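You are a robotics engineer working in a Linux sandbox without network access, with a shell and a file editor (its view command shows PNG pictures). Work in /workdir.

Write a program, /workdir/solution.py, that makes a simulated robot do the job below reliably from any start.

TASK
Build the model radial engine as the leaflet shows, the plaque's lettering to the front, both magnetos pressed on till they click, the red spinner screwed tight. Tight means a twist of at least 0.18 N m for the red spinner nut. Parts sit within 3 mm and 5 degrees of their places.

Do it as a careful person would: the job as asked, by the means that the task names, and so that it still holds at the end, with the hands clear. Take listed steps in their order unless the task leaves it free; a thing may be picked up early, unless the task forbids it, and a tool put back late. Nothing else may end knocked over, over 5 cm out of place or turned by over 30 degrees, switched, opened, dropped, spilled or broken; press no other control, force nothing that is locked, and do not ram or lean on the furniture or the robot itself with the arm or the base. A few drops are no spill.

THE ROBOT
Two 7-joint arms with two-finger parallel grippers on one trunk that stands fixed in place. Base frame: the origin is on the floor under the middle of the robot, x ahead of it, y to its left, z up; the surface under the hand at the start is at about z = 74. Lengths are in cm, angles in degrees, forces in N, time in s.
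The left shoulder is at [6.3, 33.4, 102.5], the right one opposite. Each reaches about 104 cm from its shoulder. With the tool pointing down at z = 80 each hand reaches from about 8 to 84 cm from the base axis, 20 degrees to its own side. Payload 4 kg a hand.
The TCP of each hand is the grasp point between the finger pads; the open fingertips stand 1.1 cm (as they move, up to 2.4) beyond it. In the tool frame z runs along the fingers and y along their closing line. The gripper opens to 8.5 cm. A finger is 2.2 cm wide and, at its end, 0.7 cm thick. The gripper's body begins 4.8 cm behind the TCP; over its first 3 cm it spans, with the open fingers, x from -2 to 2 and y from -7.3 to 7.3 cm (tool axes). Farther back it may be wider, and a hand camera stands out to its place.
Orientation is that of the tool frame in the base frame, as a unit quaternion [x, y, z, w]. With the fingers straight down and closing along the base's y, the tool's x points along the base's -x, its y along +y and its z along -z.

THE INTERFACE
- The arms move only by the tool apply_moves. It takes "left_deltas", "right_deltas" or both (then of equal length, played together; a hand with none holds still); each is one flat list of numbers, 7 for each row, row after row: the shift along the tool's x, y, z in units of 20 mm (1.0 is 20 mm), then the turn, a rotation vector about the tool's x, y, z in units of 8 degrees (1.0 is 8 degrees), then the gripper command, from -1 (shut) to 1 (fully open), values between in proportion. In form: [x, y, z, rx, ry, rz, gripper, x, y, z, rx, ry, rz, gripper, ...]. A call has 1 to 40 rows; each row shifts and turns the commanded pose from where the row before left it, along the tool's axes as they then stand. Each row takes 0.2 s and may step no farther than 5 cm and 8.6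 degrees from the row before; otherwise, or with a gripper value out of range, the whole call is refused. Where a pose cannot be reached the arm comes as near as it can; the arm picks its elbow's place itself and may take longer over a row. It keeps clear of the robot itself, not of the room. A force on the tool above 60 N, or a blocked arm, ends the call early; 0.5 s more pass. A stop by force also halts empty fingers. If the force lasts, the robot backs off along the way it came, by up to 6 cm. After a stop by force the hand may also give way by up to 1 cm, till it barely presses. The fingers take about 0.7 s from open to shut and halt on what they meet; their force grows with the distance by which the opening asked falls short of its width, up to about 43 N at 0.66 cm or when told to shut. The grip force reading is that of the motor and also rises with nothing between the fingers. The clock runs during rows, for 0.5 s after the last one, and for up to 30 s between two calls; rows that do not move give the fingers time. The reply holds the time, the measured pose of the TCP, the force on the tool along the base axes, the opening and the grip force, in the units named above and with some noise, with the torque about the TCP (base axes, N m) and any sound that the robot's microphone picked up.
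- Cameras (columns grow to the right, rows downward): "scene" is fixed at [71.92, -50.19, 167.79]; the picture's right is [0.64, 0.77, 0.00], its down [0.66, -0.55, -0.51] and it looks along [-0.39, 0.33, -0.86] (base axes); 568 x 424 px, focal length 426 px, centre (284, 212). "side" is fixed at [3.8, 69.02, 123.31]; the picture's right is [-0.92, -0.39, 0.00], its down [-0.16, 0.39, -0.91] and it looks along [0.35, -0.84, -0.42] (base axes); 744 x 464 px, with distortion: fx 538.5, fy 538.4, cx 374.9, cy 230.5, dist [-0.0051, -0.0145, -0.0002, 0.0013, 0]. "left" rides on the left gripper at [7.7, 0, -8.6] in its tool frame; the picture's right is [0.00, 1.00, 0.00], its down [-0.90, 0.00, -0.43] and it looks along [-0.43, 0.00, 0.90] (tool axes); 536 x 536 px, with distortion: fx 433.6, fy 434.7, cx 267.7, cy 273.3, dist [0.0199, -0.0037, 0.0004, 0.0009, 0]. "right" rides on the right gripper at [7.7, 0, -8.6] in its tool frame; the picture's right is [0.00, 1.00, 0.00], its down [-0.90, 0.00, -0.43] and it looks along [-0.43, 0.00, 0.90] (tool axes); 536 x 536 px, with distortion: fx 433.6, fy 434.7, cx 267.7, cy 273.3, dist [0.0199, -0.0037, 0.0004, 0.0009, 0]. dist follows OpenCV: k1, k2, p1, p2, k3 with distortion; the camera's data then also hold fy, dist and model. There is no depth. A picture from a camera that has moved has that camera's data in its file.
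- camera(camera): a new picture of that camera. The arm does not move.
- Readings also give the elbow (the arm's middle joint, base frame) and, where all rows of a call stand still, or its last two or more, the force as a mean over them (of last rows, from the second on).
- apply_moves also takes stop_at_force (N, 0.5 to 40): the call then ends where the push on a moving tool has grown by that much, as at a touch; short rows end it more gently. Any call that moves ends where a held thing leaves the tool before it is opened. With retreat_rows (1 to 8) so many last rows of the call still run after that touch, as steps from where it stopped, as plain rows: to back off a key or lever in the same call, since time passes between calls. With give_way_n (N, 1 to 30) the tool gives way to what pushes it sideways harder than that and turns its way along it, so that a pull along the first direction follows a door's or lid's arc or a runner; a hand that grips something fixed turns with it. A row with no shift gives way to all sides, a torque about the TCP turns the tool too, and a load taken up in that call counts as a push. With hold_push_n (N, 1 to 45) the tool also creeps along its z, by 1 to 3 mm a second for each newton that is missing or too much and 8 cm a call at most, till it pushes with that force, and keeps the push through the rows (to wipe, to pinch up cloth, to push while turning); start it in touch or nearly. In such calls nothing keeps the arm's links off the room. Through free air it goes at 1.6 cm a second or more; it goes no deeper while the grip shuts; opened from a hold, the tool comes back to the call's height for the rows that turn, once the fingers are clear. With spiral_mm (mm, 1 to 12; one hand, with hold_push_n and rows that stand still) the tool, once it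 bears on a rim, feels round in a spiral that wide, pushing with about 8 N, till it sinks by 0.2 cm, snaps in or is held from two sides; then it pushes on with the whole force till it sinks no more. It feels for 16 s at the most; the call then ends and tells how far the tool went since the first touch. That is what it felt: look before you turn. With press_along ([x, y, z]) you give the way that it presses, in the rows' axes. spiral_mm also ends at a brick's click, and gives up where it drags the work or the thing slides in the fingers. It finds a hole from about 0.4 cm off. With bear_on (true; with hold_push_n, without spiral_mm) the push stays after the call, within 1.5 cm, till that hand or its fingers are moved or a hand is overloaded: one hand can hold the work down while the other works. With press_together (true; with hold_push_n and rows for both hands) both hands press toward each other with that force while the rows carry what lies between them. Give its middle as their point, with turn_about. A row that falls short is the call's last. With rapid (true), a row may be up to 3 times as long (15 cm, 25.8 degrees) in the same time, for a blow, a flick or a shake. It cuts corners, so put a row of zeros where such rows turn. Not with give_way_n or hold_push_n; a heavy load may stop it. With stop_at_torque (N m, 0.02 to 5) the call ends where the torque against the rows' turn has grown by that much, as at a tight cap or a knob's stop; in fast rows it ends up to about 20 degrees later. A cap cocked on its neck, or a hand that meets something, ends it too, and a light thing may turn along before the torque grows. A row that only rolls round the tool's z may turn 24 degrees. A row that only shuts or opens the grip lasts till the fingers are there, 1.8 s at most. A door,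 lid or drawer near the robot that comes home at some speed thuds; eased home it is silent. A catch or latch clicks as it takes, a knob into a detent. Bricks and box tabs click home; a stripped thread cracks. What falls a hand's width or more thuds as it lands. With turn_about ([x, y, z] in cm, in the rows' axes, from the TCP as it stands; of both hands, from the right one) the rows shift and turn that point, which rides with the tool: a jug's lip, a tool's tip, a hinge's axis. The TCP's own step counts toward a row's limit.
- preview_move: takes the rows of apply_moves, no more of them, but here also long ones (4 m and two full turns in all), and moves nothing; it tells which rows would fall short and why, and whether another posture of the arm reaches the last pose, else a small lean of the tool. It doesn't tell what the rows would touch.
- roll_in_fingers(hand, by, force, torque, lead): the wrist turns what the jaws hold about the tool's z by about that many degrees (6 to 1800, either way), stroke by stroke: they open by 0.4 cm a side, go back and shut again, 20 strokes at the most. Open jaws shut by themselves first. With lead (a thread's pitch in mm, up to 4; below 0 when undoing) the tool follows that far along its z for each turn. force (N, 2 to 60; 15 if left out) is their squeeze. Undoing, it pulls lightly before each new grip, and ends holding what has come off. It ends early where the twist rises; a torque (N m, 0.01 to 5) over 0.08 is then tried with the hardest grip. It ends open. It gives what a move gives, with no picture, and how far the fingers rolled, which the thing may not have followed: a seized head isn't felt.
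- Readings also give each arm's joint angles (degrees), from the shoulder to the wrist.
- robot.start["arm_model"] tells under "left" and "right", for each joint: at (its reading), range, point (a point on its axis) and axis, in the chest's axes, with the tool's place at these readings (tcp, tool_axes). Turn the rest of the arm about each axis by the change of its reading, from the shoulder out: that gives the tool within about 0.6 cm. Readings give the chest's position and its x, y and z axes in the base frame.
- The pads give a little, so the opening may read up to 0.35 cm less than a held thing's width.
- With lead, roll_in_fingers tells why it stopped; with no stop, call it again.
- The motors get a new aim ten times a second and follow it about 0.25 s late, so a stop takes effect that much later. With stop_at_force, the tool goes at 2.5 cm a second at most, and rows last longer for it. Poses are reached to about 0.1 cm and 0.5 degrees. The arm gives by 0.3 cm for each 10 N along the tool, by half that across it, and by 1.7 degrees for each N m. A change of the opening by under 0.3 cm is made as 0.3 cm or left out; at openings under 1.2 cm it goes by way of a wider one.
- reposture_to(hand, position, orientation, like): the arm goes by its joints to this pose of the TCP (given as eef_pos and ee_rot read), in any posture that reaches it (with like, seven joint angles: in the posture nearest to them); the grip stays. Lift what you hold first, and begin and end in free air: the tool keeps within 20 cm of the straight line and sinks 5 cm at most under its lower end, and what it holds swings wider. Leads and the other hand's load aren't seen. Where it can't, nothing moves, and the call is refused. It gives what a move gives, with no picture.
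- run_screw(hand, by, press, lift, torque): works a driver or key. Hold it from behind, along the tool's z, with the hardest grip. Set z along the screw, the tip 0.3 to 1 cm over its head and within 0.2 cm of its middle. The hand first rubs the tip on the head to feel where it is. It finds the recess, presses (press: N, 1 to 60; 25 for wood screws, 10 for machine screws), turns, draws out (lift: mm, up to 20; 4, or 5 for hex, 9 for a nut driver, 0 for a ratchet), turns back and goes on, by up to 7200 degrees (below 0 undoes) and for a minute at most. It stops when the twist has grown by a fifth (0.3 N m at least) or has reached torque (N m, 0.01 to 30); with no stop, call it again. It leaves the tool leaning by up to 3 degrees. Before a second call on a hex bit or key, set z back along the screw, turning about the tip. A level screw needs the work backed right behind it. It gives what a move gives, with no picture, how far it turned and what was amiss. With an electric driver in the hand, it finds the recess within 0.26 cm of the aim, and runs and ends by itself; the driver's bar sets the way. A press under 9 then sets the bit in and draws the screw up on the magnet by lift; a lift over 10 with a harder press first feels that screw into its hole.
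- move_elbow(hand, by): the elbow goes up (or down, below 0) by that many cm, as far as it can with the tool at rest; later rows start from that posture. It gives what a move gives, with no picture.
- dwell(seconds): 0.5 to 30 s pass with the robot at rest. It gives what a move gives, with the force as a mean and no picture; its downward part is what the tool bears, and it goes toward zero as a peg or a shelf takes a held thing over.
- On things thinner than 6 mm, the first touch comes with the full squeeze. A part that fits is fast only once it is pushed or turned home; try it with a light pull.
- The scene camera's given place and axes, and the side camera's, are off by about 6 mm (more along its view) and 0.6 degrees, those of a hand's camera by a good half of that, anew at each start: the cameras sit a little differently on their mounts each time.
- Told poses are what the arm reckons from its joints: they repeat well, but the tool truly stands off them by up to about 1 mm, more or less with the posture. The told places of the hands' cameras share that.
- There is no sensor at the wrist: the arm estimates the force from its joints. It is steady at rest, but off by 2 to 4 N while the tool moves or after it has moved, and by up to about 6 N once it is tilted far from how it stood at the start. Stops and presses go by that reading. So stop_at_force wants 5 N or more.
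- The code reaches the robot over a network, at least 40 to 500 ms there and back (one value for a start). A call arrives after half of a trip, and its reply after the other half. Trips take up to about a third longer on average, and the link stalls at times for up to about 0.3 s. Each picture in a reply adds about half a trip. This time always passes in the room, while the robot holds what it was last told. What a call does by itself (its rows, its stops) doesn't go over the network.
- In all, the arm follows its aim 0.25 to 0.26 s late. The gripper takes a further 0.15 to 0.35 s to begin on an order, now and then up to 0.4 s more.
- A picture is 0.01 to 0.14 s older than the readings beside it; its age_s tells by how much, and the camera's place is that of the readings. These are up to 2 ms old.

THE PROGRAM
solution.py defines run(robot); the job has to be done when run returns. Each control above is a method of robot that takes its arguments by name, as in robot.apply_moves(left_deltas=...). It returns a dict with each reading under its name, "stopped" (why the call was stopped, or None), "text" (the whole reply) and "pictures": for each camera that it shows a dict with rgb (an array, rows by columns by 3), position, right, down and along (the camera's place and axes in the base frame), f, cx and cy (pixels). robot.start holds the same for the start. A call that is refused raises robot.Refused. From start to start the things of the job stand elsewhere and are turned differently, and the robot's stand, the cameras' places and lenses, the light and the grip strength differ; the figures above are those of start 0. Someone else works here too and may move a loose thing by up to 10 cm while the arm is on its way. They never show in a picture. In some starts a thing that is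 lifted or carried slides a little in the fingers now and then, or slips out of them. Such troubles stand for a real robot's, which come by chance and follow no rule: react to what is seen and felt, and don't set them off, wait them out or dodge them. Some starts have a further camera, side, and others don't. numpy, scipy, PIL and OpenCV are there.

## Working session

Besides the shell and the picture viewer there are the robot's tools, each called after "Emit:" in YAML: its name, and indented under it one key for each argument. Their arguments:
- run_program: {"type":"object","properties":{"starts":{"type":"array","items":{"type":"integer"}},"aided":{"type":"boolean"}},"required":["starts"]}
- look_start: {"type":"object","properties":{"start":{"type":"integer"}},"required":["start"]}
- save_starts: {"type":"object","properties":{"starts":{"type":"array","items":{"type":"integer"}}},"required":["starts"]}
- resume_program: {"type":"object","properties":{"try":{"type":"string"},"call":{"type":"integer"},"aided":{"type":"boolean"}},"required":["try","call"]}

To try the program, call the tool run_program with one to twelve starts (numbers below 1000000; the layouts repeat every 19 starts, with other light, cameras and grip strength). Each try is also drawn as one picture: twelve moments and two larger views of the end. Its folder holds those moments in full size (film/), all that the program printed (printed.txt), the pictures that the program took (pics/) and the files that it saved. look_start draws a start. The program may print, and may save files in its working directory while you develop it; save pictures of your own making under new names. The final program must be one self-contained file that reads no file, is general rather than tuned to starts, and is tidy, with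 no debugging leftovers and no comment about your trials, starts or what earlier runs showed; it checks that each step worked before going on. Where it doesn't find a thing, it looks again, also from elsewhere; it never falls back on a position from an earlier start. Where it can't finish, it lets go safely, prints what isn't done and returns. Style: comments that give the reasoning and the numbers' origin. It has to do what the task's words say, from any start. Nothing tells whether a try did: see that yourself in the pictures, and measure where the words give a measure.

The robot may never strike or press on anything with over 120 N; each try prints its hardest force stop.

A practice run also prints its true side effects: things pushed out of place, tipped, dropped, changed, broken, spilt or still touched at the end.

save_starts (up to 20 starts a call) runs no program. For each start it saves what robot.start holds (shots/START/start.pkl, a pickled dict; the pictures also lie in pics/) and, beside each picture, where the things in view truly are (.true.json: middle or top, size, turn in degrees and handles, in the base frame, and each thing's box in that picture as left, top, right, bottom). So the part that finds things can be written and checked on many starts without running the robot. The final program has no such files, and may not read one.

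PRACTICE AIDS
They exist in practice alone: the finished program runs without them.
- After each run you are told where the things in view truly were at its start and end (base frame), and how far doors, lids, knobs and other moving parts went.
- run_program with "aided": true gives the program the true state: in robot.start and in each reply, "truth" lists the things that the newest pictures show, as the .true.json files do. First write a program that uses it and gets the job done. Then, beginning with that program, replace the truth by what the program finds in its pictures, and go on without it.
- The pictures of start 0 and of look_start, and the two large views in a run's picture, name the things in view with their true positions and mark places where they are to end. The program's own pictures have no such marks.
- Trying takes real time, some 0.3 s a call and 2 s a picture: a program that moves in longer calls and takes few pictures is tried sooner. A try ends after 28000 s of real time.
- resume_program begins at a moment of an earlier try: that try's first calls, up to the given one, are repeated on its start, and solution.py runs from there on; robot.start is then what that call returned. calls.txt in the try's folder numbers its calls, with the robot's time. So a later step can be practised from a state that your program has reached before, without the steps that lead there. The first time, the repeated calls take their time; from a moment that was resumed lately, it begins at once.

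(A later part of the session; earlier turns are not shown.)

```bash
cd /workdir; cat src/p10_geo.py src/p20_parts.py
```

```text
import collections
import contextlib
import copy
import functools
import itertools

import cv2
import numpy as np
from scipy import ndimage
from scipy.spatial.transform import Rotation

# ---------------------------------------------------------------------------
# Geometry: lengths in cm, angles in degrees, poses as 4 x 4 matrices
# ---------------------------------------------------------------------------

X, Y, UP = np.eye(3)
norm = np.linalg.norm
inv = np.linalg.inv


def unit(v):
    return v / np.maximum(norm(v, axis=-1, keepdims=True), 1e-9)


def most(v):
    """The largest of each three coordinates."""
    return np.maximum(np.maximum(v[..., 0], v[..., 1]), v[..., 2])


def wrap(angle, period=360):
    return (angle + period / 2) % period - period / 2


def rot(vector):
    return Rotation.from_rotvec(np.array(vector, float), degrees=True).as_matrix()


def rotvec(R):
    return Rotation.from_matrix(R[:3, :3]).as_rotvec(degrees=True)


def flat(angle):
    """The level unit vector(s) at this bearing."""
    a = np.radians(angle)
    return np.stack([np.cos(a), np.sin(a), 0 * a], -1)


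def bearing(v):
    return np.degrees(np.arctan2(v[..., 1], v[..., 0]))


def swing(a, b):
    """The shortest rotation vector that takes direction a to direction b."""
    axis = np.cross(a, b)
    return unit(axis) * np.degrees(np.arctan2(norm(axis), np.dot(a, b)))


def angle(a, b):
    return np.degrees(np.arctan2(norm(np.cross(a, b), axis=-1), (a * b).sum(-1)))


def pose(p=(0, 0, 0), R=np.eye(3)):
    T = np.eye(4)
    T[:3, :3], T[:3, 3] = R, p
    return T


def turn(vector):
    return pose(R=rot(vector))


def shifted(T, by):
    return pose(T[:3, 3] + by, T[:3, :3])


def turned(T, vector):
    """T turned about its own origin; the vector is in the outer frame."""
    return pose(T[:3, 3], rot(vector) @ T[:3, :3])


def apply(T, points):
    return np.asarray(points) @ T[:3, :3].T + T[:3, 3]


def apart(A, B):
    return norm(A[:3, 3] - B[:3, 3])


def grid(*axes):
    return np.stack(np.meshgrid(*axes, indexing="ij"), -1).reshape(-1, len(axes)).astype(float)


def span(a, b, step):
    """From a to b, both included, in steps of at most this size."""
    return np.linspace(a, b, int(np.ceil(abs(b - a) / step - 1e-6)) + 1)


class Shape:
    """A rigid thing: the edges and colours that show in a picture, and its solid."""

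    def __init__(self, spacing=0.15):
        self.spacing = spacing
        self.edges = np.zeros((0, 7))  # point, direction and weight of samples on sharp edges
        self.bevels = np.zeros((0, 12))  # point, the two faces' normals, radius, weights as outline and as crease
        self.hoops = np.zeros((0, 9))  # centre, axis, radius, taper and weight of circles on round faces
        self.hull = np.zeros((0, 3))  # points that may touch the ground
        self.paints = []  # (colour, points)
        self.solids = []  # functions: points -> distance outside the solid
        self.crispness = 1.0  # how well its edges show, compared with those of most parts
        self.sketches = {}

    def enclose(self, points):
        self.hull = np.r_[self.hull, points]
        self.half = np.ptp(self.hull, axis=0) / 2
        self.middle = self.hull.min(0) + self.half
        self.radius = norm(self.hull - self.middle, axis=1).max()

    def distance(self, points):
        return np.min([solid(points) for solid in self.solids], axis=0)

    def distance_at(self, T, points):
        """The same for the shape at pose T; from 2 cm on, it is the distance from its bounding box."""
        local = (points - T[:3, 3]) @ T[:3, :3]
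        distance = most(np.abs(local - self.middle) - self.half)
        near = distance < 2
        if near.any():
            distance[near] = self.distance(local[near])
        return distance

    def dots(self, a, b, spacing=None):
        a, b = np.array(a, float), np.array(b, float)
        n = max(1, round(norm(b - a) / (spacing or self.spacing)))
        return a + np.outer((np.arange(n) + 0.5) / n, b - a)

    def line(self, a, b, weight=1.0, spacing=None):
        points = self.dots(a, b, spacing)
        self.edges = np.r_[self.edges, np.c_[points, [[*unit(np.subtract(b, a)), weight]] * len(points)]]

    def loop(self, corners, **how):
        for a, b in zip(corners, np.roll(corners, -1, axis=0)):
            self.line(a, b, **how)

    def ring(self, radius, z, frame=np.eye(4), weight=1.0):
        n = int(np.clip(2 * np.pi * radius / self.spacing, 20, 72))
        a = np.arange(n) * 360 / n
        rows = np.c_[apply(frame, radius * flat(a) + z * UP), flat(a + 90) @ frame[:3, :3].T, [weight] * n]
        self.edges = np.r_[self.edges, rows]

    def lathe(self, profile, frame=np.eye(4), bore=0.0, weight=1.0):
        """A turned body; the profile lists (radius, z) with rising z."""
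        radii, heights = np.array(profile, float).T
        back = inv(frame)
        for (r0, z0), (r1, z1) in zip(profile, profile[1:]):
            if z1 - z0 > self.spacing / 2:
                self.hoops = np.r_[self.hoops, [[*apply(frame, UP * z), *frame[:3, 2], r, (r1 - r0) / (z1 - z0), weight]
                                                for r, z in self.dots((r0, z0), (r1, z1))]]
        for r, z in profile:
            self.enclose(apply(frame, flat(np.arange(0, 360, 22.5)) * r + UP * z))

        def solid(points):
            p = apply(back, points)
            r, z = np.hypot(p[..., 0], p[..., 1]), p[..., 2]
            out = np.maximum(r - np.interp(z, heights, radii), np.maximum(heights[0] - z, z - heights[-1]))
            return np.maximum(out, bore - r) if bore else out
        self.solids.append(solid)

    def dome(self, profile):
        """Rings at a profile's bends, which show only where they are the outline."""
        a = np.arange(0, 360, 7.5)
        for before, here, after in zip(profile, profile[1:], profile[2:]):
            faces = [flat(a) * dz - UP * dr for dr, dz in unit(np.diff([before, here, after], axis=0))]
            self.bevels = np.r_[self.bevels, np.c_[flat(a) * here[0] + UP * here[1], faces[0], faces[1], [(0, 1, 0)] * len(a)]]

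    def box(self, xs, ys, zs, bevel=0.0, weights=(0, 0)):
        """A box with rounded edges, which count with these weights as its outline and inside it."""
        corners = grid(xs, ys, zs)
        middle, half = corners.mean(0), np.ptp(corners, axis=0) / 2 - bevel
        for a, b in itertools.combinations(grid(*[(-1, 1)] * 3), 2):
            if any(weights) and np.count_nonzero(a != b) == 1:
                points = self.dots(middle + a * half, middle + b * half)
                self.bevels = np.r_[self.bevels, np.c_[points, [[*np.diag(a)[a == b].ravel(), bevel, *weights]] * len(points)]]
        self.enclose(corners)

        def solid(points):
            out = np.abs(points - middle) - half
            return norm(np.maximum(out, 0), axis=-1) + np.minimum(most(out), 0) - bevel
        self.solids.append(solid)

    def paint(self, colour, points):
        self.paints.append((colour, np.array(points, float)))

    def paint_rings(self, colour, rings, frame=np.eye(4)):
        around = flat(np.arange(0, 360, 30.0))
        self.paint(colour, apply(frame, np.concatenate([around * r + UP * z for r, z in rings])))

    def add(self, other, T, drawn):
        """Take in another shape: its solid and colours, and if drawn also its sharp edges."""
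        self.enclose(apply(T, other.hull))
        self.paints += [(colour, apply(T, points)) for colour, points in other.paints]
        self.sketches = {}
        if drawn:
            points, runs, weights = np.split(other.edges, [3, 6], axis=1)
            self.edges = np.r_[self.edges, np.c_[apply(T, points), runs @ T[:3, :3].T, weights]]
        self.solids.append(lambda points: other.distance_at(T, points))

    def unhidden(self, points, eye):
        """Which points the shape does not hide from an eye (both in its own frame)."""
        rays = points[:, None] + unit(eye - points)[:, None] * np.geomspace(0.12, 2 * self.radius, 24)[:, None]
        return self.distance(rays).min(1, initial=1) > -0.025

    def outlines(self, eye):
        """Samples, like those of self.edges, on all lines that the shape draws for an eye."""
        core, one, other, (bevel, outer, inner) = *np.split(self.bevels[:, :9], 3, axis=1), self.bevels[:, 9:].T
        a, b = ((face * (eye - core)).sum(1, keepdims=True) for face in (one, other))
        normal = unit(np.where(a * b < 0, np.abs(b) * one + np.abs(a) * other, one + other))
        weight = np.where(a * b < 0, outer[:, None], inner[:, None] * (a > 0))
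        rows = [self.edges, np.c_[core + bevel[:, None] * normal, unit(np.cross(one, other)), weight]]
        centre, axis, radius, taper, weight = np.split(self.hoops, [3, 6, 7, 8], axis=1)
        height = ((eye - centre) * axis).sum(1, keepdims=True)
        out = eye - centre - height * axis
        cosine = np.clip((radius + taper * height) / (norm(out, axis=1, keepdims=True) + 1e-9), -1, 1)
        for side in (-1, 1):  # the two places on each hoop at which the line of sight grazes the face
            spoke = cosine * unit(out) + side * np.sqrt(1 - cosine ** 2) * np.cross(axis, unit(out))
            rows.append(np.c_[centre + radius * spoke, unit(axis + taper * spoke), weight * (np.abs(cosine) < 1)])
        return np.concatenate(rows)

    def contours(self, eye):
        """Those of the outlines that show."""
        rows = self.outlines(eye)
        rows = rows[rows[:, 6] > 0]
        return rows[self.unhidden(rows[:, :3], eye)]

    def sketch(self, eye):
        """Thinned contours and the paints that show, kept for each of some 200 directions of view."""
        key = tuple(np.round(unit(eye - self.middle) * 4))
        if key not in self.sketches:
            eye = self.middle + unit(np.array(key)) * 35
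            rows = self.contours(eye)
            paints = [(colour, points[self.unhidden(points, eye)]) for colour, points in self.paints]
            self.sketches[key] = rows[::1 + len(rows) // 160], [paint for paint in paints if len(paint[1])]
        return self.sketches[key]


# ---------------------------------------------------------------------------
# The kit and the gripper. Sizes are measured on calibrated close-up pictures.
# ---------------------------------------------------------------------------

BENCH = 74.0  # the bench top, as the task states
BOARD = 0.9  # thickness of the two wooden boards on which the kit is laid out

# The stand's frame: origin on the bench under the shaft, x toward the plaque, z up.
DECK, GROOVE_X, GROOVE_TOP = 1.73, 10.08, 2.6
CASE_TOP, CASE_FACE, SLOT_FLOOR, SLOT_BACK = 10.54, 3.68, 7.93, 2.97
SLOTS = 180 + np.arange(7) * 360 / 7
STUD_Y, STUD_TOP, SHAFT_TOP = 2.57, 13.27, 19.9
BORE = 0.415


def fingertip(gap):
    """How far the fingertips stand beyond the TCP: they swing on 5.7 cm links, from 1.1 (open) to 2.4 (shut)."""
    return np.sqrt(5.715 ** 2 - (gap / 2 - 0.55) ** 2) - 3.27


def finger_boxes(gap, margin=0.0):
    """Corners of boxes around each finger's pad, its backing and its joint, in the tool's frame."""
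    tip, m = fingertip(gap), margin
    return [grid([-wide - m, wide + m], [side * (gap / 2 - m), side * (gap / 2 + thick + m)], [tip - high, tip - low + m])
            for side in (-1, 1) for wide, thick, low, high in ((1.1, 0.7, 0, 3.8), (1.1, 1.35, 0.7, 4), (1.4, 3.1, 4, 5.5))]


def stand_shape():
    s = Shape(0.2)
    s.box([-6.5, 11.3], [-6.5, 6.5], [0, DECK])
    for z in (0, DECK):
        s.loop([(-6.5, -6.5, z), (11.3, -6.5, z), (11.3, 6.5, z), (-6.5, 6.5, z)], spacing=0.5)
    s.box([GROOVE_X - 0.5, GROOVE_X + 0.5], [-3.15, 3.15], [DECK, GROOVE_TOP])
    for x, y in ((0.21, 2.85), (0.49, 3.15)):
        s.loop([(GROOVE_X + i * x, j * y, GROOVE_TOP) for i, j in ((-1, -1), (1, -1), (1, 1), (-1, 1))], spacing=0.3)
    corner = CASE_FACE * np.tan(np.pi / 7)
    half = [(SLOT_BACK, 1.17), (3.51, 1.17), (3.51, 0.87), (CASE_FACE, 0.87), (CASE_FACE, corner)]
    face = [(x, -y, CASE_TOP) for x, y in half[-2::-1]] + [(x, y, CASE_TOP) for x, y in half]
    s.loop(np.concatenate([apply(turn(UP * a), face) for a in SLOTS]))
    for a in SLOTS:
        for end in ((CASE_FACE, -corner, 7.5), (CASE_FACE, corner, CASE_TOP)):
            s.line(*apply(turn(UP * a), [end, (CASE_FACE, corner, 7.5)]), spacing=0.3)
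    s.solids.append(lambda p: np.maximum((p @ flat(SLOTS).T).max(-1) - CASE_FACE,
                                         np.maximum(p[..., 2] - CASE_TOP, 7.5 - p[..., 2])))
    s.lathe([(2.4, DECK), (2.4, 2.1), (1.5, 2.2), (1.5, 6.4), (3.2, 6.5), (3.2, 7.5)], weight=0)
    for y, top in ((0, SHAFT_TOP), (-STUD_Y, STUD_TOP), (STUD_Y, STUD_TOP)):
        s.lathe([(0.4, CASE_TOP), (0.4, top - 0.25), (0.29, top)], pose(Y * y))
        s.ring(0.29, top, pose(Y * y))
    s.paint_rings("slate", [(1.5, CASE_TOP), (2.5, CASE_TOP)])
    s.paint("walnut", grid(span(-5.7, 10.5, 1.5), span(-5.7, 5.7, 1.5), [DECK]))
    s.paint("brass", grid([GROOVE_X - 0.35, GROOVE_X + 0.35], span(-3, 3, 0.5), [GROOVE_TOP]))
    return s


def board_shape():
    s = Shape(0.7)
    s.box([-14.95, 14.95], [-12.95, 12.95], [0, BOARD], 0, (1, 0.3))
    s.paint("wood", grid(span(-14, 14, 4), span(-12, 12, 4), [BOARD]))
    return s


def plain_box(xs, ys, zs):
    s = Shape()
    s.box(xs, ys, zs)
    return s


def drum(radius, low, high):
    """Corners round an upright cylinder."""
    return np.concatenate([flat(np.arange(0, 360, 30.0)) * radius + UP * z for z in span(low, high, 2)])


def cylinder_shape(ft=0.225, fw=0.971, fz=1.256, fb=-0.003, neck=0.661, b0=0.816, b1=3.42, rb=1.134, rh=1.269, r0=4.804, r1=5.846, ry0=0.332, ry1=1.121, rz0=-0.472, rz1=1.442, rbev=0.255, cap=6.005, cy0=0.454, cy1=1.008, cz0=-0.26, cz1=1.227, py0=0.294, pz0=1.293, py1=0.73, pz1=1.325, t0=0.768, t1=0.948, ty0=0.127, ty1=0.402, tz=1.45, pr=0.123):
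    """Origin in the back of the flange, x along the barrel, the push rods toward z."""
    s = Shape(0.14)
    s.box([0, ft], [-fw, fw], [-fz, fz], fb, (2, 2))
    axis = turn(Y * 90)
    s.lathe([(neck, ft), (neck, b0)], axis, weight=0.5)
    s.lathe([(rb, b0), (rb, b1)], axis, weight=0.6)  # the fins make a ragged outline
    s.lathe([(rh, b1), (rh, r0)], axis, weight=0.6)
    s.ring(rb, b0, axis, 0.4)
    for side in (-1, 1):
        s.box([r0, r1], [side * ry0, side * ry1], [rz0, rz1], rbev, (0.8, 0))  # rocker box
        s.box([r1, cap], [side * cy0, side * cy1], [cz0, cz1], 0.04, (1.2, 0))  # its dark lid
        s.box([t0, t1], [side * ty0, side * ty1], [0.9, tz], 0.03, (1.2, 0))  # tappet
        foot, head = np.array([t1, side * py0, pz0]), np.array([r0, side * py1, pz1])
        s.lathe([(pr, 0), (pr, norm(head - foot))], pose(foot, rot(swing(UP, head - foot))))
    s.paint_rings("black", [(rb, x) for x in (1.1, 1.7, 2.3, 2.9)], axis)
    s.paint("steel", np.r_[grid([5.1, 5.3, 5.5], [-0.85, -0.6, 0.6, 0.85], [rz0, rz1]), grid([5.1, 5.5], [-ry1, ry1], [0, 0.5, 1])])
    return s


def plaque_shape():
    """Origin in the middle of its lower edge, the lettering toward x."""
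    s = Shape(0.2)
    s.crispness = 0.8  # its faces mirror the ground
    s.box([-0.15, 0.15], [-2.8, 2.8], [0, 2.7])
    for x, y in grid([-0.15, 0.15], [-2.8, 2.8]):
        s.line((x, y, 0.3), (x, y, 2.7), 2)
        s.line((x, 0, 2.7), (x, y, 2.7))
        s.line((x, 0, 0), (x, y, 0), 0.2)  # mostly hidden by rails or groove
        s.line((0, y, 2.7), (0.6 * x, y, 2.7), 1.5, 0.05)
    s.paint("brass", grid([-0.15, 0.15], span(-2.5, 2.5, 0.5), [1.3, 1.9, 2.5]))
    s.paint("brass", grid([0], span(-2.6, 2.6, 0.3), [2.7]))
    return s


def turned_shape(profile, rings, paints, bore=BORE):
    """A round part: origin in the middle of its foot. Rings and paints are given as (radius, z)."""
    s = Shape()
    s.lathe(profile, bore=bore)
    for ring in rings:
        s.ring(*ring)
    if bore:
        s.ring(bore, 0, weight=2)
        s.ring(bore, profile[-1][1], weight=2)
    for colour, places in paints.items():
        s.paint_rings(colour, places)
    return s


def washer_shape(radius, height, colour, bore=BORE):
    middle = (radius + BORE) / 2
    rims = [(radius, 0), (radius, height)]
    return turned_shape(rims, rims, {colour: [(middle, 0), (middle, height)] + [(radius, height / 2)] * (colour == "brass")}, bore)


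def gear_shape(r=1.89, h=0.77, hub=0.78, top=1.4, bore=BORE):
    profile = [(r, 0), (r, h), (hub, h + 0.01), (hub, top)]
    s = turned_shape(profile, profile[2:], {"brass": [(1.0, h), (1.5, h), (0.6, top), (1.2, 0)]}, bore)
    for rim in profile[:2]:
        s.ring(*rim, weight=0.4)  # the teeth make a ragged outline
    return s


def cover_shape(lip=3.6, r=3.43, h=1.83, boss=1.47, top=2.8, hy=STUD_Y, hr=0.41, bore=BORE):
    profile = [(lip, 0), (lip, 0.3), (r, 0.31), (r, h), (boss, h + 0.01), (boss, top)]
    s = turned_shape(profile, profile[:1] + profile[3:], {"slate": [(1.0, top), (2.0, h), (3.2, h), (3.2, 0)]}, bore)
    for y in (-hy, hy):
        s.ring(hr, h, pose(Y * y), 2)
    return s


def nose_shape(r=1.5, h=0.87, rt=1.09, top=2.2, bore=BORE):
    return turned_shape([(r, 0), (r, h), (rt, top)], [(r, 0), (rt, top)], {"steel": [(0.72, top), (1.0, 0)]}, bore)


def magneto_shape(r=0.9, h=1.54, rc=0.86, sh=1.99, top=2.2):
    return turned_shape([(r, 0), (r, h), (rc, h + 0.01), (rc, sh), (0.65, (sh + top) / 2 + 0.03), (0.2, top)],
                        [(r, 0), (r, h), (rc, sh)],
                        {"black": [(r, 0.4), (r, 0.9)], "maroon": [(0.3, top), (rc, sh), (rc, 1.6)]}, 0)


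def spinner_shape(r=1.368, h=0.9, r0=1.353, r1=1.321, r2=1.231, r3=1.09, r4=0.887, r5=0.627, r6=0.389, top=3.2):
    dome = [(r0, h + 0.01), (r1, 1.4), (r2, 1.85), (r3, 2.25), (r4, 2.6), (r5, 2.9), (r6, 3.1), (0.05, top)]
    s = turned_shape([(r, 0), (r, h)] + dome, [(r, 0), (0.4, 0)], {"red": dome[:-1] + [(r, 0.3), (1.0, 0)]}, 0)
    s.dome([(r, 0), (r, h), (r0, h + 0.01)])
    s.dome(dome)
    return s


def propeller_shape(w0=0.71, w1=0.75, w2=1.14, w3=0.97, w4=0.68, d0=0.32, d1=0.5, d2=0.54, d3=0.25, d4=0.2, zc=0.71, bore=BORE):
    """The blades lie along y."""
    s = washer_shape(1.4, 1.4, "brown", bore)
    s.crispness = 0.6  # rounded wood on wood
    stations = [(1.4, w0, d0), (3.2, w1, d1), (6.5, w2, d2), (10.5, w3, d3), (11.8, w4, d4), (12.5, 0.15, 0)]
    for side in (-1, 1):
        for edge in (-1, 1):
            rim = [(side * edge * wide, side * y, zc - edge * rise) for y, wide, rise in stations]
            s.enclose(rim)
            for a, b in zip(rim, rim[1:]):
                s.line(a, b, 0.7, 0.4)
        s.paint("brown", grid([-0.3, 0.3], side * span(2, 11, 0.7), [0.9]))
        s.paint("yellow", grid([-0.25, 0, 0.25], side * span(11.55, 12.05, 0.15), [0.9]))
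    s.solids.append(lambda p: np.maximum((np.abs(p - UP * 0.7) - [0.9, 12.5, 0.2]).max(-1), 0.5 - np.abs(p[..., 1])))
    return s


# The parts in the leaflet's order, with their seats in the stand's frame.
SEATS = {"plaque": [pose([GROOVE_X, 0, 1.95])],
         "cylinder": [turn(UP * a) @ pose([3.12, 0, 9.2]) for a in SLOTS],
         "cam gear": [pose(UP * 10.56)],
         "front cover": [pose(UP * 10.56)],
         "magneto": [pose([0, y, 12.36]) for y in (-STUD_Y, STUD_Y)],
         "nose case": [pose(UP * 13.36)],
         "thrust collar": [pose(UP * 15.56)],
         "propeller": [pose(UP * 16.56)],
         "hub plate": [pose(UP * 17.96)],
         "spinner": [pose(UP * 18.76)]}
STAND, RAILS = stand_shape(), plain_box([-0.75, 0.75], [-1.9, 1.9], [0, 0.9])  # the plaque starts between two rails
BLADES = plain_box([-1.2, 1.2], [-12.5, 12.5], [-1, 1.25])  # the room that the hands leave the fitted propeller
SHAPES = {"stand": STAND, "board": board_shape(), "plaque": plaque_shape(), "cylinder": cylinder_shape(), "cam gear": gear_shape(), "front cover": cover_shape(),
          "magneto": magneto_shape(), "nose case": nose_shape(), "thrust collar": washer_shape(1.0, 1.0, "brass"),
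          "propeller": propeller_shape(), "hub plate": washer_shape(1.4, 0.8, "steel"), "spinner": spinner_shape()}


def box_points(corners, step):
    """Points on the faces of an upright box."""
    low, high = corners.min(0), corners.max(0)
    points = grid(*(span(a, b, step) for a, b in zip(low, high)))
    return points[(np.isclose(points, low) | np.isclose(points, high)).any(1)]


# The knuckles, the box behind the hand, the camera with its stalk, the white sensor head and the wrist.
BODY = np.concatenate(
    [box_points(grid(*box), 1.0) for box in (
        ([-2, 2], [-6.3, 6.3], [-9.5, -6]), ([-2, 2], [-5.3, 5.3], [-6, -4.75]), ([-5.4, -2.7], [-1.6, 1.6], [-12, -8.3]),
        ([6.3, 9.5], [-1.4, 1.4], [-11.5, -8.4]), ([3.5, 6.5], [-0.5, 0.5], [-12, -10.4]), ([3.5, 7.8], [-4.5, 4.5], [-16.5, -14.2]))]
    + [3.9 * flat(np.arange(0, 360, 20.0)) - UP * z for z in (10.2, 12, 14, 17, 20, 24, 28)])


@functools.lru_cache(None)
def finger_points(shut, wide):
    """Points on the open fingers, and on the tips of the shut ones."""
    tips = np.concatenate([box_points(corners, 0.4) for corners in finger_boxes(shut)])
    return np.concatenate([box_points(corners, 0.55) for corners in finger_boxes(wide)] + [tips[tips[:, 2] > fingertip(shut) - 0.8]])
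```

```bash
cd /workdir; cat src/p30_view.py src/p40_find.py
```

```text
# ---------------------------------------------------------------------------
# Pictures, and fitting shapes to them
# ---------------------------------------------------------------------------

def sample(image, uv):
    uv = uv.astype(np.float32)
    return cv2.remap(image, uv[..., 0], uv[..., 1], cv2.INTER_LINEAR, borderMode=cv2.BORDER_REPLICATE)


def faint_edge(colour):
    """The change per pixel that counts as half an edge: about three times the cameras' grain."""
    return 2.5 + 0.03 * colour.mean(-1)


# The hand cameras in the tool's frame, from the task: they look 25.5 degrees in toward the fingers.
CAMERA_SLANT = 25.5
CAMERA = pose([7.68, 0, -8.6], rot(Y * -CAMERA_SLANT) @ rot(UP * 90))


# Ranges of brightness, red less green and green less blue, taken from pictures of the kit after
# balancing them on the bench top. Outside its ranges a colour fades away over COLOUR_FADE.
COLOURS = {"black": ((0, 0.36), (-1, 1), (-1, 1)), "steel": ((0.4, 3), (-0.03, 0.06), (-0.07, 0.06)),
           "slate": ((0.35, 1.1), (-0.1, -0.03), (-0.15, -0.07)), "walnut": ((0.15, 0.62), (0.09, 0.35), (-0.03, 0.12)),
           "wood": ((0.55, 1.4), (0.11, 0.22), (0.14, 0.28)), "brass": ((0.3, 3), (0.08, 0.31), (0.32, 0.7)),
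           "brown": ((0.45, 1.1), (0.29, 0.42), (0.18, 0.32)), "yellow": ((0.7, 3), (0.08, 0.25), (0.42, 0.8)),
           "maroon": ((0.2, 0.7), (0.28, 0.58), (-0.02, 0.19)), "red": ((0.4, 1.5), (0.56, 1), (-0.05, 0.17))}
COLOUR_FADE = np.float32([0.14, 0.04, 0.04])


class Mount:
    """How a hand camera truly sits: a small pose, in its own axes, after the one that is told."""

    def __init__(self):
        self.error = np.eye(4)
        self.offsets = []  # told place of the camera less the one that follows from the told tool
        self.white = np.ones(3)  # the colour in which it shows the bench top


class View:
    """One picture with its camera."""

    def __init__(self, picture, mount, tool=None, gap=None):
        self.rgb = np.asarray(picture["rgb"], np.uint8)
        self.mount = mount
        axes = np.c_[picture["right"], picture["down"], picture["along"]]
        self.told = pose(picture["position"], Rotation.from_matrix(axes).as_matrix())
        self.focal = np.array([picture["f"], picture.get("fy", picture["f"])], float)
        self.centre = np.array([picture["cx"], picture["cy"]], float)
        self.dist = np.array(picture.get("dist", np.zeros(5)), float)
        self.size = np.array(self.rgb.shape[1::-1])
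        self.tone = cv2.GaussianBlur(self.rgb.astype(np.float32), (0, 0), 0.6)
        self.free = np.ones(self.rgb.shape[:2], np.uint8)  # 0 where the fingers hide the scene
        if tool is not None:
            # The two disagree by a steady millimetre or so. Less that, the camera's is the finer reading.
            mount.offsets.append((self.told - tool @ CAMERA)[:3, 3])
            self.told = shifted(self.told, -np.median(mount.offsets, axis=0))
            self.tool = self.told @ inv(CAMERA)
            for corners in finger_boxes(gap, 0.12):
                self.mask(apply(self.tool, corners))
        self._cues = {}

    def mask(self, corners, border=1):
        """Leave out what lies behind these base-frame points."""
        outline = cv2.convexHull(self.project(corners)[0].round().astype(np.int32))
        cv2.fillConvexPoly(self.free, outline, 0)
        cv2.polylines(self.free, [outline], True, 0, 2 * border)

    def without(self, hulls):
        """The same view with these convex things left out."""
        view = copy.copy(self)
        view.free, view._cues = self.free.copy(), {}
        for corners in hulls:
            view.mask(corners, 2)
        return view

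    @property
    def camera(self):
        return self.told @ self.mount.error

    def project(self, points):
        """Pixels of base-frame points (OpenCV's lens model, in complex numbers), and the points in the camera's frame."""
        camera = self.camera
        local = (points - camera[:3, 3]) @ camera[:3, :3]
        ray = local[..., :1] + 1j * local[..., 1:2]
        ray /= np.maximum(local[..., 2:], np.abs(ray) / 2 + 0.01)
        k1, k2, p1, p2, k3 = self.dist
        r2 = ray.real ** 2 + ray.imag ** 2
        bent = ray * (1 + r2 * (k1 + r2 * (k2 + r2 * k3)) + ray * complex(p2, -p1)) + 2 * r2 * complex(p2, p1)
        return bent.view(float) * self.focal + self.centre, local

    def shows(self, uv, border=4):
        inside = (uv > border) & (uv < self.size - 1 - border)
        return inside[..., 0] & inside[..., 1] & (self.free.take(self.index(uv), mode="clip") > 0)

    def index(self, uv):
        return np.round(uv).astype(int) @ [1, self.size[0]]

    def colour(self, name):
        """For each pixel, how well it has this colour (0..1)."""
        if name not in self._cues:
            rgb = self.tone / np.float32(self.mount.white)
            value = rgb.max(-1) + 1
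            traits = np.dstack([value / np.percentile(value[self.free > 0], 80), -np.diff(rgb) / value[..., None]])
            low, high = np.float32(COLOURS[name]).T
            self._cues[name] = np.clip(1 - (np.maximum(low - traits, traits - high) / COLOUR_FADE).max(-1), 0, 1) * self.free
        return self._cues[name]

    def edges(self, reach):
        """For 8 directions of the normal and each pixel, the worth of the best such edge within reach (px)."""
        if reach not in self._cues:
            du, dv = (cv2.Sobel(self.tone, cv2.CV_32F, *order, scale=1 / 8) for order in ((1, 0), (0, 1)))
            change = [((du * c + dv * s) ** 2).sum(-1) for c, s, _ in np.float32(flat(np.arange(8) * 22.5))]
            disc = cv2.getStructuringElement(cv2.MORPH_ELLIPSE, (2 * reach + 1,) * 2)
            worth = [change[k] / (change[k] + 10 * change[k - 4] + faint_edge(self.tone) ** 2) for k in range(8)]
            self._cues[reach] = np.stack([cv2.blur(cv2.dilate(w * self.free, disc), (reach | 1,) * 2) for w in worth])
        return self._cues[reach]

    def trace(self, rows, T):
        """Contour samples of a shape at pose T: base points, pixels, camera points, normals, weights."""
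        points = apply(T, rows[:, :3])
        uv, local = self.project(points)
        run = self.project(points + 0.01 * rows[:, 3:6] @ T[:3, :3].T)[0] - uv
        length = norm(run, axis=1) * local[:, 2] / (0.01 * self.focal[0])  # edges seen end-on count less
        weight = rows[:, 6] * np.clip(length, 0, 1) * self.shows(uv)
        return points, uv, local, unit(run)[:, ::-1] * [1, -1], weight

    def crossings(self, uv, normal, reach):
        """The edges that cross each sample's normal within reach: offsets (px), contrast and worth (0..1)."""
        steps = np.arange(-np.ceil(reach) - 1, np.ceil(reach) + 1.25, 0.5)
        line = uv[:, None] + steps[:, None] * normal[:, None]
        aside = (normal[:, ::-1] * [1, -1])[:, None]
        left, middle, right = (sample(self.tone, line + k * aside) for k in (-1, 0, 1))
        profile = (left + middle + right) / 3
        across = norm(profile[:, 2:] - profile[:, :-2], axis=2)
        along = norm(right - left, axis=2)[:, 2:-2] / 2
        before, here, after = across[:, :-2], across[:, 1:-1], across[:, 2:]
        offset = steps[2:-2] + np.clip(0.25 * (after - before) / np.maximum(2 * here - before - after, 1e-6), -0.5, 0.5)
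        worth = here ** 2 / (here ** 2 + 6 * along ** 2 + faint_edge(profile[:, 2:-2]) ** 2)
        return offset, here, worth * ((here >= before) & (here > after))

    def nearest_edges(self, uv, normal, reach):
        """For each sample the offset and worth of the likeliest edge."""
        offset, contrast, worth = self.crossings(uv, normal, reach)
        best = np.arange(len(uv)), (worth * contrast ** 0.25 * np.exp(-1.5 * (offset / reach) ** 2)).argmax(1)
        return offset[best], worth[best]

    def on_edges(self, uv, normal):
        """How well each sample lies on an edge that stands out from those beside it (0..1)."""
        offset, contrast, worth = self.crossings(uv, normal, 5)
        return (worth * np.sqrt(contrast / (contrast.max(1, keepdims=True) + 1e-6)) * np.exp(-0.8 * offset ** 2)).max(1)


# How far a fit may stray from its first guess: x, y, z in cm, then turns about them in degrees.
FREE = (1, 1, 1, 20, 20, 20)
LEVEL = (1, 1, 0.02, 1e-3, 1e-3, 20)
FIXED = (1e-4,) * 6


Fit = collections.namedtuple("Fit", "T score size")


def fit(shape, T, views, slack=FREE, reaches=(5, 4, 3, 2, 2), held=False, calibrate=False):
    """Pull a shape's contours onto the edges of several pictures (robust Gauss-Newton).

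    With held, T is a pose in the tool's frame. With calibrate, the mount of the views' camera is
    fitted too. Returns the pose and the share of the contours that lies on edges.
    """
    frames = [view.tool if held else np.eye(4) for view in views]
    mount = views[0].mount
    # The mount is off by about 3.5 mm and 0.35 degrees, as the task states.
    sigma = np.array([*slack, *((0.35,) * 6 if calibrate else (1e-5,) * 6)], float)
    strayed = np.r_[np.zeros(6), mount.error[:3, 3], rotvec(mount.error)] * calibrate
    for k, reach in enumerate(reaches):
        if k in (0, len(reaches) // 2):
            contours = [shape.contours(apply(inv(F @ T), view.camera[:3, 3])) for view, F in zip(views, frames)]
        slopes, offsets, weights = [np.zeros((0, 12))], [[]], [[]]
        for view, F, rows in zip(views, frames, contours):
            points, uv, local, normal, weight = view.trace(rows, F @ T)
            if not weight.any():
                continue
            offset, worth = view.nearest_edges(uv, normal, reach)
            depth = np.maximum(local[:, 2:], 1)
            in_camera = np.c_[normal, -(normal * local[:, :2] / depth).sum(1)] * view.focal[0] / depth
            in_frame = in_camera @ view.camera[:3, :3].T @ F[:3, :3]
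            lever = apply(inv(F), points) - T[:3, 3]
            slopes.append(np.c_[in_frame, np.radians(np.cross(lever, in_frame)),
                                -in_camera, -np.radians(np.cross(local, in_camera))])
            offsets.append(offset)
            weights.append(weight * worth)
        J, offset, weight = np.concatenate(slopes), np.concatenate(offsets), np.concatenate(weights)
        step = np.zeros(12)
        for _ in range(4):
            w = weight / (1 + ((offset - J @ step) / (0.35 * reach)) ** 2) ** 2
            step = np.linalg.solve((J.T * w) @ J + np.diag(sigma ** -2), (J.T * w) @ offset - strayed / sigma ** 2)
        strayed += step
        T = turned(shifted(T, step[:3]), step[3:6])
        if calibrate:
            mount.error = mount.error @ pose(step[6:9], rot(step[9:]))
    met, total = 0.0, 10.0  # a few samples that count as missed keep a mere glimpse from scoring well
    for view, F, rows in zip(views, frames, contours):
        _, uv, _, normal, weight = view.trace(rows, F @ T)
        if weight.any():
            # Each picture counts by the direction that it bears out worst, so a board's edge is no match.
            facing = weight[:, None] * ((normal @ flat(np.arange(0, 180, 30.0))[:, :2].T) ** 2 + 0.1)
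            met += weight.sum() * (view.on_edges(uv, normal) @ facing / facing.sum(0)).min()
            total += weight.sum()
    return Fit(T, met / total, total)



# ---------------------------------------------------------------------------
# Finding things whose place is not known
# ---------------------------------------------------------------------------

def rests(rolls, pitches=(0,)):
    return [rot(Y * pitch) @ rot(X * roll) for roll in rolls for pitch in pitches]


WASHER_RESTS = rests((0, 18, 36, 65, 90))  # flat, leaning on a board's edge, on its side
ROUND_RESTS = WASHER_RESTS + rests((107, 155, 180))
# For each thing: the colour that betrays it, the middle and radius of that patch, and the ways it may lie.
# Plainer things come later, when the others can no longer be taken for them.
CLUES = {"stand": ("walnut", (2.4, 0, DECK), 7, rests([0])),
         "board": ("wood", (0, 0, BOARD), 11, rests([0])),
         "propeller": ("brown", (0, 0, 0.7), 1.4, rests((0, -30, 30))),
         "front cover": ("slate", (0, 0, 1.8), 3, rests((0, 180, -10, 10)) + rests([0], (-10, 10))),
         "spinner": ("red", (0, 0, 1.4), 1.3, ROUND_RESTS + rests((122, 138))),
         "cylinder": ("black", (2, 0, 0), 1.3, rests(range(0, 360, 45), (0, -18, 18)) + rests([0], [-90])),
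         "magneto": ("maroon", (0, 0, 1.8), 0.8, ROUND_RESTS),
         "cam gear": ("brass", (0, 0, 0.7), 1.8, ROUND_RESTS),
         "plaque": ("brass", (0, 0, 1.4), 1.8, rests([0], (0, 90, -90))),
         "thrust collar": ("brass", (0, 0, 0.5), 1, WASHER_RESTS),
         "nose case": ("steel", (0, 0, 1.5), 1.3, ROUND_RESTS),
         "hub plate": ("steel", (0, 0, 0.5), 1.3, WASHER_RESTS)}
ROUND = ("spinner", "magneto", "cam gear", "thrust collar", "nose case", "hub plate")
SURE = 0.27  # true matches score 0.35 to 0.8, false ones less than 0.25


def bench_colour(views):
    """The colour of the pale bench top, which fills much of a survey picture, scaled to a mean of 1."""
    pixels = np.concatenate([view.tone[::6, ::6].reshape(-1, 3) for view in views])
    pixels = pixels[(pixels.min(1) > np.percentile(pixels.min(1), 60)) & (pixels.max(1) < 250)]
    colour = np.median(np.r_[pixels / pixels.mean(1, keepdims=True), [np.ones(3)]], axis=0)
    return colour / colour.mean()


def front_edge(views):
    """The x at which the dark floor ends and the bench begins."""
    xs = np.arange(8, 60, 0.25)
    places = grid(xs, np.arange(-45, 45), [BENCH]).reshape(len(xs), -1, 3)
    dark, seen = 1.0, 1.0
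    for view in views:
        uv = view.project(places)[0]
        dark, seen = dark + (sample(view.colour("black"), uv) * view.shows(uv)).sum(1), seen + view.shows(uv).sum(1)
    return xs[np.argmin((dark / seen)[4:] - (dark / seen)[:-4]) + 2]


def colour_match(shape, T, views, held=False):
    """The share of a shape's paint that the pictures show where it should be."""
    shares = []
    for view in views:
        at = view.tool @ T if held else T
        for colour, points in shape.sketch(apply(inv(at), view.camera[:3, 3]))[1]:
            uv = view.project(apply(at, points))[0]
            if view.shows(uv).any():
                shares.append(sample(view.colour(colour), uv[None, view.shows(uv)]).mean())
    return np.mean(shares) if shares else 0.0


def merit(found):
    """Of two fits that score alike, the better is the one that accounts for more edges, or stands upright."""
    return found.score * found.size ** 0.35 * (1 + 0.12 * (found.T[2, 2] > 0.95))


def best_fit(shape, guesses, views, slack=FREE, reaches=(6, 5, 4, 3, 2, 2), held=False, likely=lambda T: 1):
    """The best of the fits from several guesses, scored by its edges and colours together."""
    fits = (fit(shape, T, views, slack, reaches, held) for T in guesses)
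    return max((Fit(T, share * likely(T) * min(1, 0.4 + colour_match(shape, T, views, held)) / shape.crispness, size)
                for T, share, size in fits), key=merit)


def patches(name, views, allowed, ground=lambda places: BENCH + BOARD, step=0.3):
    """Places on the bench, likeliest first, where the thing's colour shows among corners or curves."""
    colour, _, radius, _ = CLUES[name]
    places = np.dstack(np.meshgrid(np.arange(8, 95, step), np.arange(-75, 70, step), [0.0], indexing="ij"))
    places[..., 2] = ground(places) + 0.9
    total, count = 0, 0.3
    for view in views:
        uv = view.project(places)[0]
        weight = view.shows(uv) * unit(view.camera[:3, 3] - places)[..., 2] ** 6 * 10  # steep views see best
        cue = sample(view.colour(colour), uv)
        if radius < 5:
            edges = np.stack([cv2.GaussianBlur(sample(e, uv), (0, 0), radius / step * 0.7) for e in view.edges(1)])
            cue = cue * np.sort(edges, axis=0)[2]
        total, count = total + weight * cue, count + weight
    inner, outer = (cv2.GaussianBlur(total / count * allowed(places), (0, 0), k * radius / step) for k in (0.7, 1.6))
    strength = inner - outer * (radius < 5)
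    peaks = (strength == ndimage.maximum_filter(strength, 9)) & (strength > 0.1 * strength.max() + 1e-3)
    return places[peaks][np.argsort(-strength[peaks])]


def guesses(name, shape, place, views, grounds):
    """Slide sketches of the thing over the pictures round a place, in every way that it may lie; best first."""
    _, middle, radius, ways = CLUES[name]
    step = 0.22 + 0.06 * radius
    shifts = grid(*[np.arange(-6, 7) * step] * 2, [0])
    size = norm(shape.hull[:, :2] - middle[:2], axis=1).max()
    slides = [view.index(view.project(place + shifts)[0] - view.project(place)[0])[:, None] for view in views]
    found = []
    for way in ways:
        yaws = [0] if name in ROUND and abs(way[2, 2]) > 0.99 else span(0, 360, np.degrees(1.7 * step / size))[1:]
        for yaw, ground in itertools.product(yaws, grounds):
            T = pose([*place[:2], ground - ((shape.hull - middle) @ way[2]).min()], rot(UP * yaw) @ way) @ pose(-np.array(middle))
            score = 0.03 * len(views) * (way[2, 2] > 0.999)  # most things stand upright
            for view, slide in zip(views, slides):
                rows, paints = shape.sketch(apply(inv(T), view.camera[:3, 3]))
                _, uv, _, normal, weight = view.trace(rows, T)
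                maps = view.edges(round(0.7 * step * view.focal[0] / norm(place - view.camera[:3, 3])))
                direction = np.round(bearing(normal) / 22.5).astype(int) % 8
                score = score + maps.take(slide + view.index(uv) + direction * maps[0].size, mode="clip") @ weight / (weight.sum() + 5)
                for colour, points in paints:
                    pixels = slide + view.index(view.project(apply(T, points))[0])
                    score = score + 0.3 * view.colour(colour).take(pixels, mode="clip").mean(1) / len(paints)
            found.append((score.max(), shifted(T, shifts[score.argmax()])))
    return [T for _, T in sorted(found, key=lambda guess: -guess[0])]


class Thing:
    def __init__(self, name, T, shape=None, doubtful=False):
        self.name, self.T, self.shape, self.doubtful = name, T, shape or SHAPES[name], doubtful
        self.tried = []  # tool poses with which it could not be picked up

    @property
    def middle(self):
        return apply(self.T, self.shape.middle)

    @property
    def hull(self):
        return apply(self.T, self.shape.hull)

    @property
    def tilt(self):
        return angle(self.T[:3, 2], UP)

    def distance(self, points):
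        return self.shape.distance_at(self.T, points)


class Bench:
    """What is known of the bench and of the things on it."""

    def __init__(self, front):
        self.front = front
        self.stand = Thing("stand", None, stand_shape())  # its shape takes in each part that is fitted
        self.boards, self.fixtures, self.loose = [], [], []
        self.seats = {name: list(seats) for name, seats in SEATS.items()}  # those that are still empty
        self.overhead = [drum(1.5, 3, 6.5), drum(4.1, 7, CASE_TOP)]  # what may hide a loose part, in the stand's frame
        self.phantoms = []  # places where a close look did not bear out a far one

    def fill(self, name, seat):
        """Note that a part is on this seat."""
        shape = BLADES if name == "propeller" else SHAPES[name]
        self.seats[name] = [other for other in self.seats[name] if other is not seat]
        self.stand.shape.add(shape, seat, drawn=name != "cylinder")
        if seat[2, 3] > GROOVE_TOP:
            self.overhead.append(apply(seat, shape.hull))

    def unobstructed(self, views, height=BENCH):
        """The views less the parts of the engine that may hide a thing at this height."""
        hulls = self.overhead * bool(height < BENCH + 7)
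        if height < BENCH + SHAFT_TOP:
            hulls.append(drum(0.42, max(height - BENCH, CASE_TOP), SHAFT_TOP))
        return [view.without(apply(self.stand.T, hull) for hull in hulls) for view in views]

    def under_engine(self, thing):
        return norm((thing.middle - self.stand.T[:3, 3])[:2]) < 12

    def but(self, thing):
        """The bench as it would be without the thing."""
        bench = copy.copy(self)
        bench.loose = [other for other in self.loose if other is not thing]
        return bench

    def ground(self, points):
        """The height of the bench, board or stand's deck under each point."""
        level = points * [1, 1, 0] + UP * (BENCH + BOARD / 2)
        heights = [(board.distance(level) < 0) * BOARD for board in self.boards]
        return BENCH + np.max(heights + [(STAND.distance_at(self.stand.T, level) < 0) * DECK], axis=0)

    def height(self, shape, T):
        """How far the shape's lowest point is over the ground."""
        points = apply(T, shape.hull)
        inward = points + 0.25 * unit(apply(T, shape.middle) - points)  # it may touch the side of a board
        return (points[:, 2] - self.ground(inward)).min()

    def room(self, points, but=None):
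        """Each point's distance from the nearest thing."""
        return np.min([thing.distance(points) for thing in [self.stand, *self.fixtures, *self.loose] if thing is not but], axis=0)

    def beyond(self, points):
        """How far each point is behind, to the left of and to the right of the boards."""
        corners = np.concatenate([apply(board.T, board.shape.hull) for board in self.boards])
        return points[..., 0] - corners[:, 0].max(), points[..., 1] - corners[:, 1].max(), corners[:, 1].min() - points[..., 1]

    def seeing(self, place, radius, views):
        """The three nearest views that show the place with this much around it."""
        def distance(view):
            return norm(view.camera[:3, 3] - place)
        return sorted((view for view in views if view.shows(view.project(place)[0], min(radius * view.focal[0] / distance(view), 90))),
                      key=distance)[:3]

    def find_big(self, name, shape, views, most_views):
        """Fits of the stand or a board, best first."""
        fits = []
        for place in patches(name, views, lambda places: places[..., 0] > self.front + 1)[:4]:
            seeing = self.seeing(place, 11, views)[:most_views]
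            # Where much of it is hidden, its middle may be well off that of the patch.
            for near in [place, *(place + 5.5 * flat(np.arange(0, 360, 60)))] if seeing else []:
                fits.append(best_fit(shape, guesses(name, shape, near, seeing, [BENCH])[:8], seeing, LEVEL, (12, 9, 7, 5, 4, 3, 2, 2)))
                if any(found.score > 1.5 * SURE for found in fits):
                    break
        return sorted(fits, key=lambda found: -found.score)

    def identify(self, name, place, views, known=None):
        """The best fit of a part round this place; it should rest on the ground, and outside the other things."""
        shape, others = SHAPES[name], [thing for thing in [self.stand, *self.loose] if thing is not known]

        def likely(T):
            core = apply(T, (shape.hull + shape.middle) / 2)
            resting = 0.6 + 0.4 / (1 + (self.height(shape, T) / 0.45) ** 4) if T[2, 3] < BENCH + 7 else 1
            alone = all(other.distance(core).min() > -0.1 for other in others)
            return resting * alone * (1 if len(views) > 1 else 0.75)  # a single picture is easily matched by chance
        grounds = np.unique(self.ground(place + flat(np.arange(0, 360, 45.0)) * 2.5))
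        starts = guesses(name, shape, place, views, grounds)[:8] + ([known.T] if known else [])
        found = best_fit(shape, starts, views, likely=likely)
        if found.score < 0.4 * SURE:
            return found
        # It may have settled on the wrong one of two edges that run side by side.
        return best_fit(shape, [found.T, *(shifted(found.T, 0.25 * flat(a)) for a in range(0, 360, 90))], views, likely=likely)

    def missing(self, name):
        return len(self.seats.get(name, ())) - sum(thing.name == name for thing in self.loose)

    def find_missing(self, views, stray):
        """Add the parts that are needed and not yet known, up to this far behind the boards."""
        def allowed(places):
            behind, left, right = self.beyond(places)
            return (places[..., 0] > self.front) & (behind < stray) & (np.maximum(left, right) < stray + 6) & (self.room(places) > 0.6)
        views = [view.without(thing.hull for thing in self.loose) for view in self.unobstructed(views)]
        for name in CLUES:
            missing, fits = self.missing(name), []
            for place in patches(name, views, allowed, self.ground)[:missing + 4] if missing > 0 else []:
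                seeing = self.seeing(place, 2.5, views)
                if seeing:
                    fits.append(self.identify(name, place, seeing))
                if CLUES[name][0] != "steel" and sum(found.score > 1.5 * SURE for found in fits) > missing - (missing == 1):
                    break  # steel is too common a colour to stop at the first good match
            self.debug = getattr(self, "debug", {}); self.debug[name] = fits
            for T, score, _ in sorted(fits, key=merit, reverse=True):
                thing = Thing(name, T, doubtful=score < 1.4 * SURE)
                phantom = thing.doubtful and any(norm(thing.middle - place) < 1.5 for place in self.phantoms)
                if self.missing(name) and score > SURE and not phantom and self.room(thing.middle[None])[0] > 0.5:
                    self.loose.append(thing)
```

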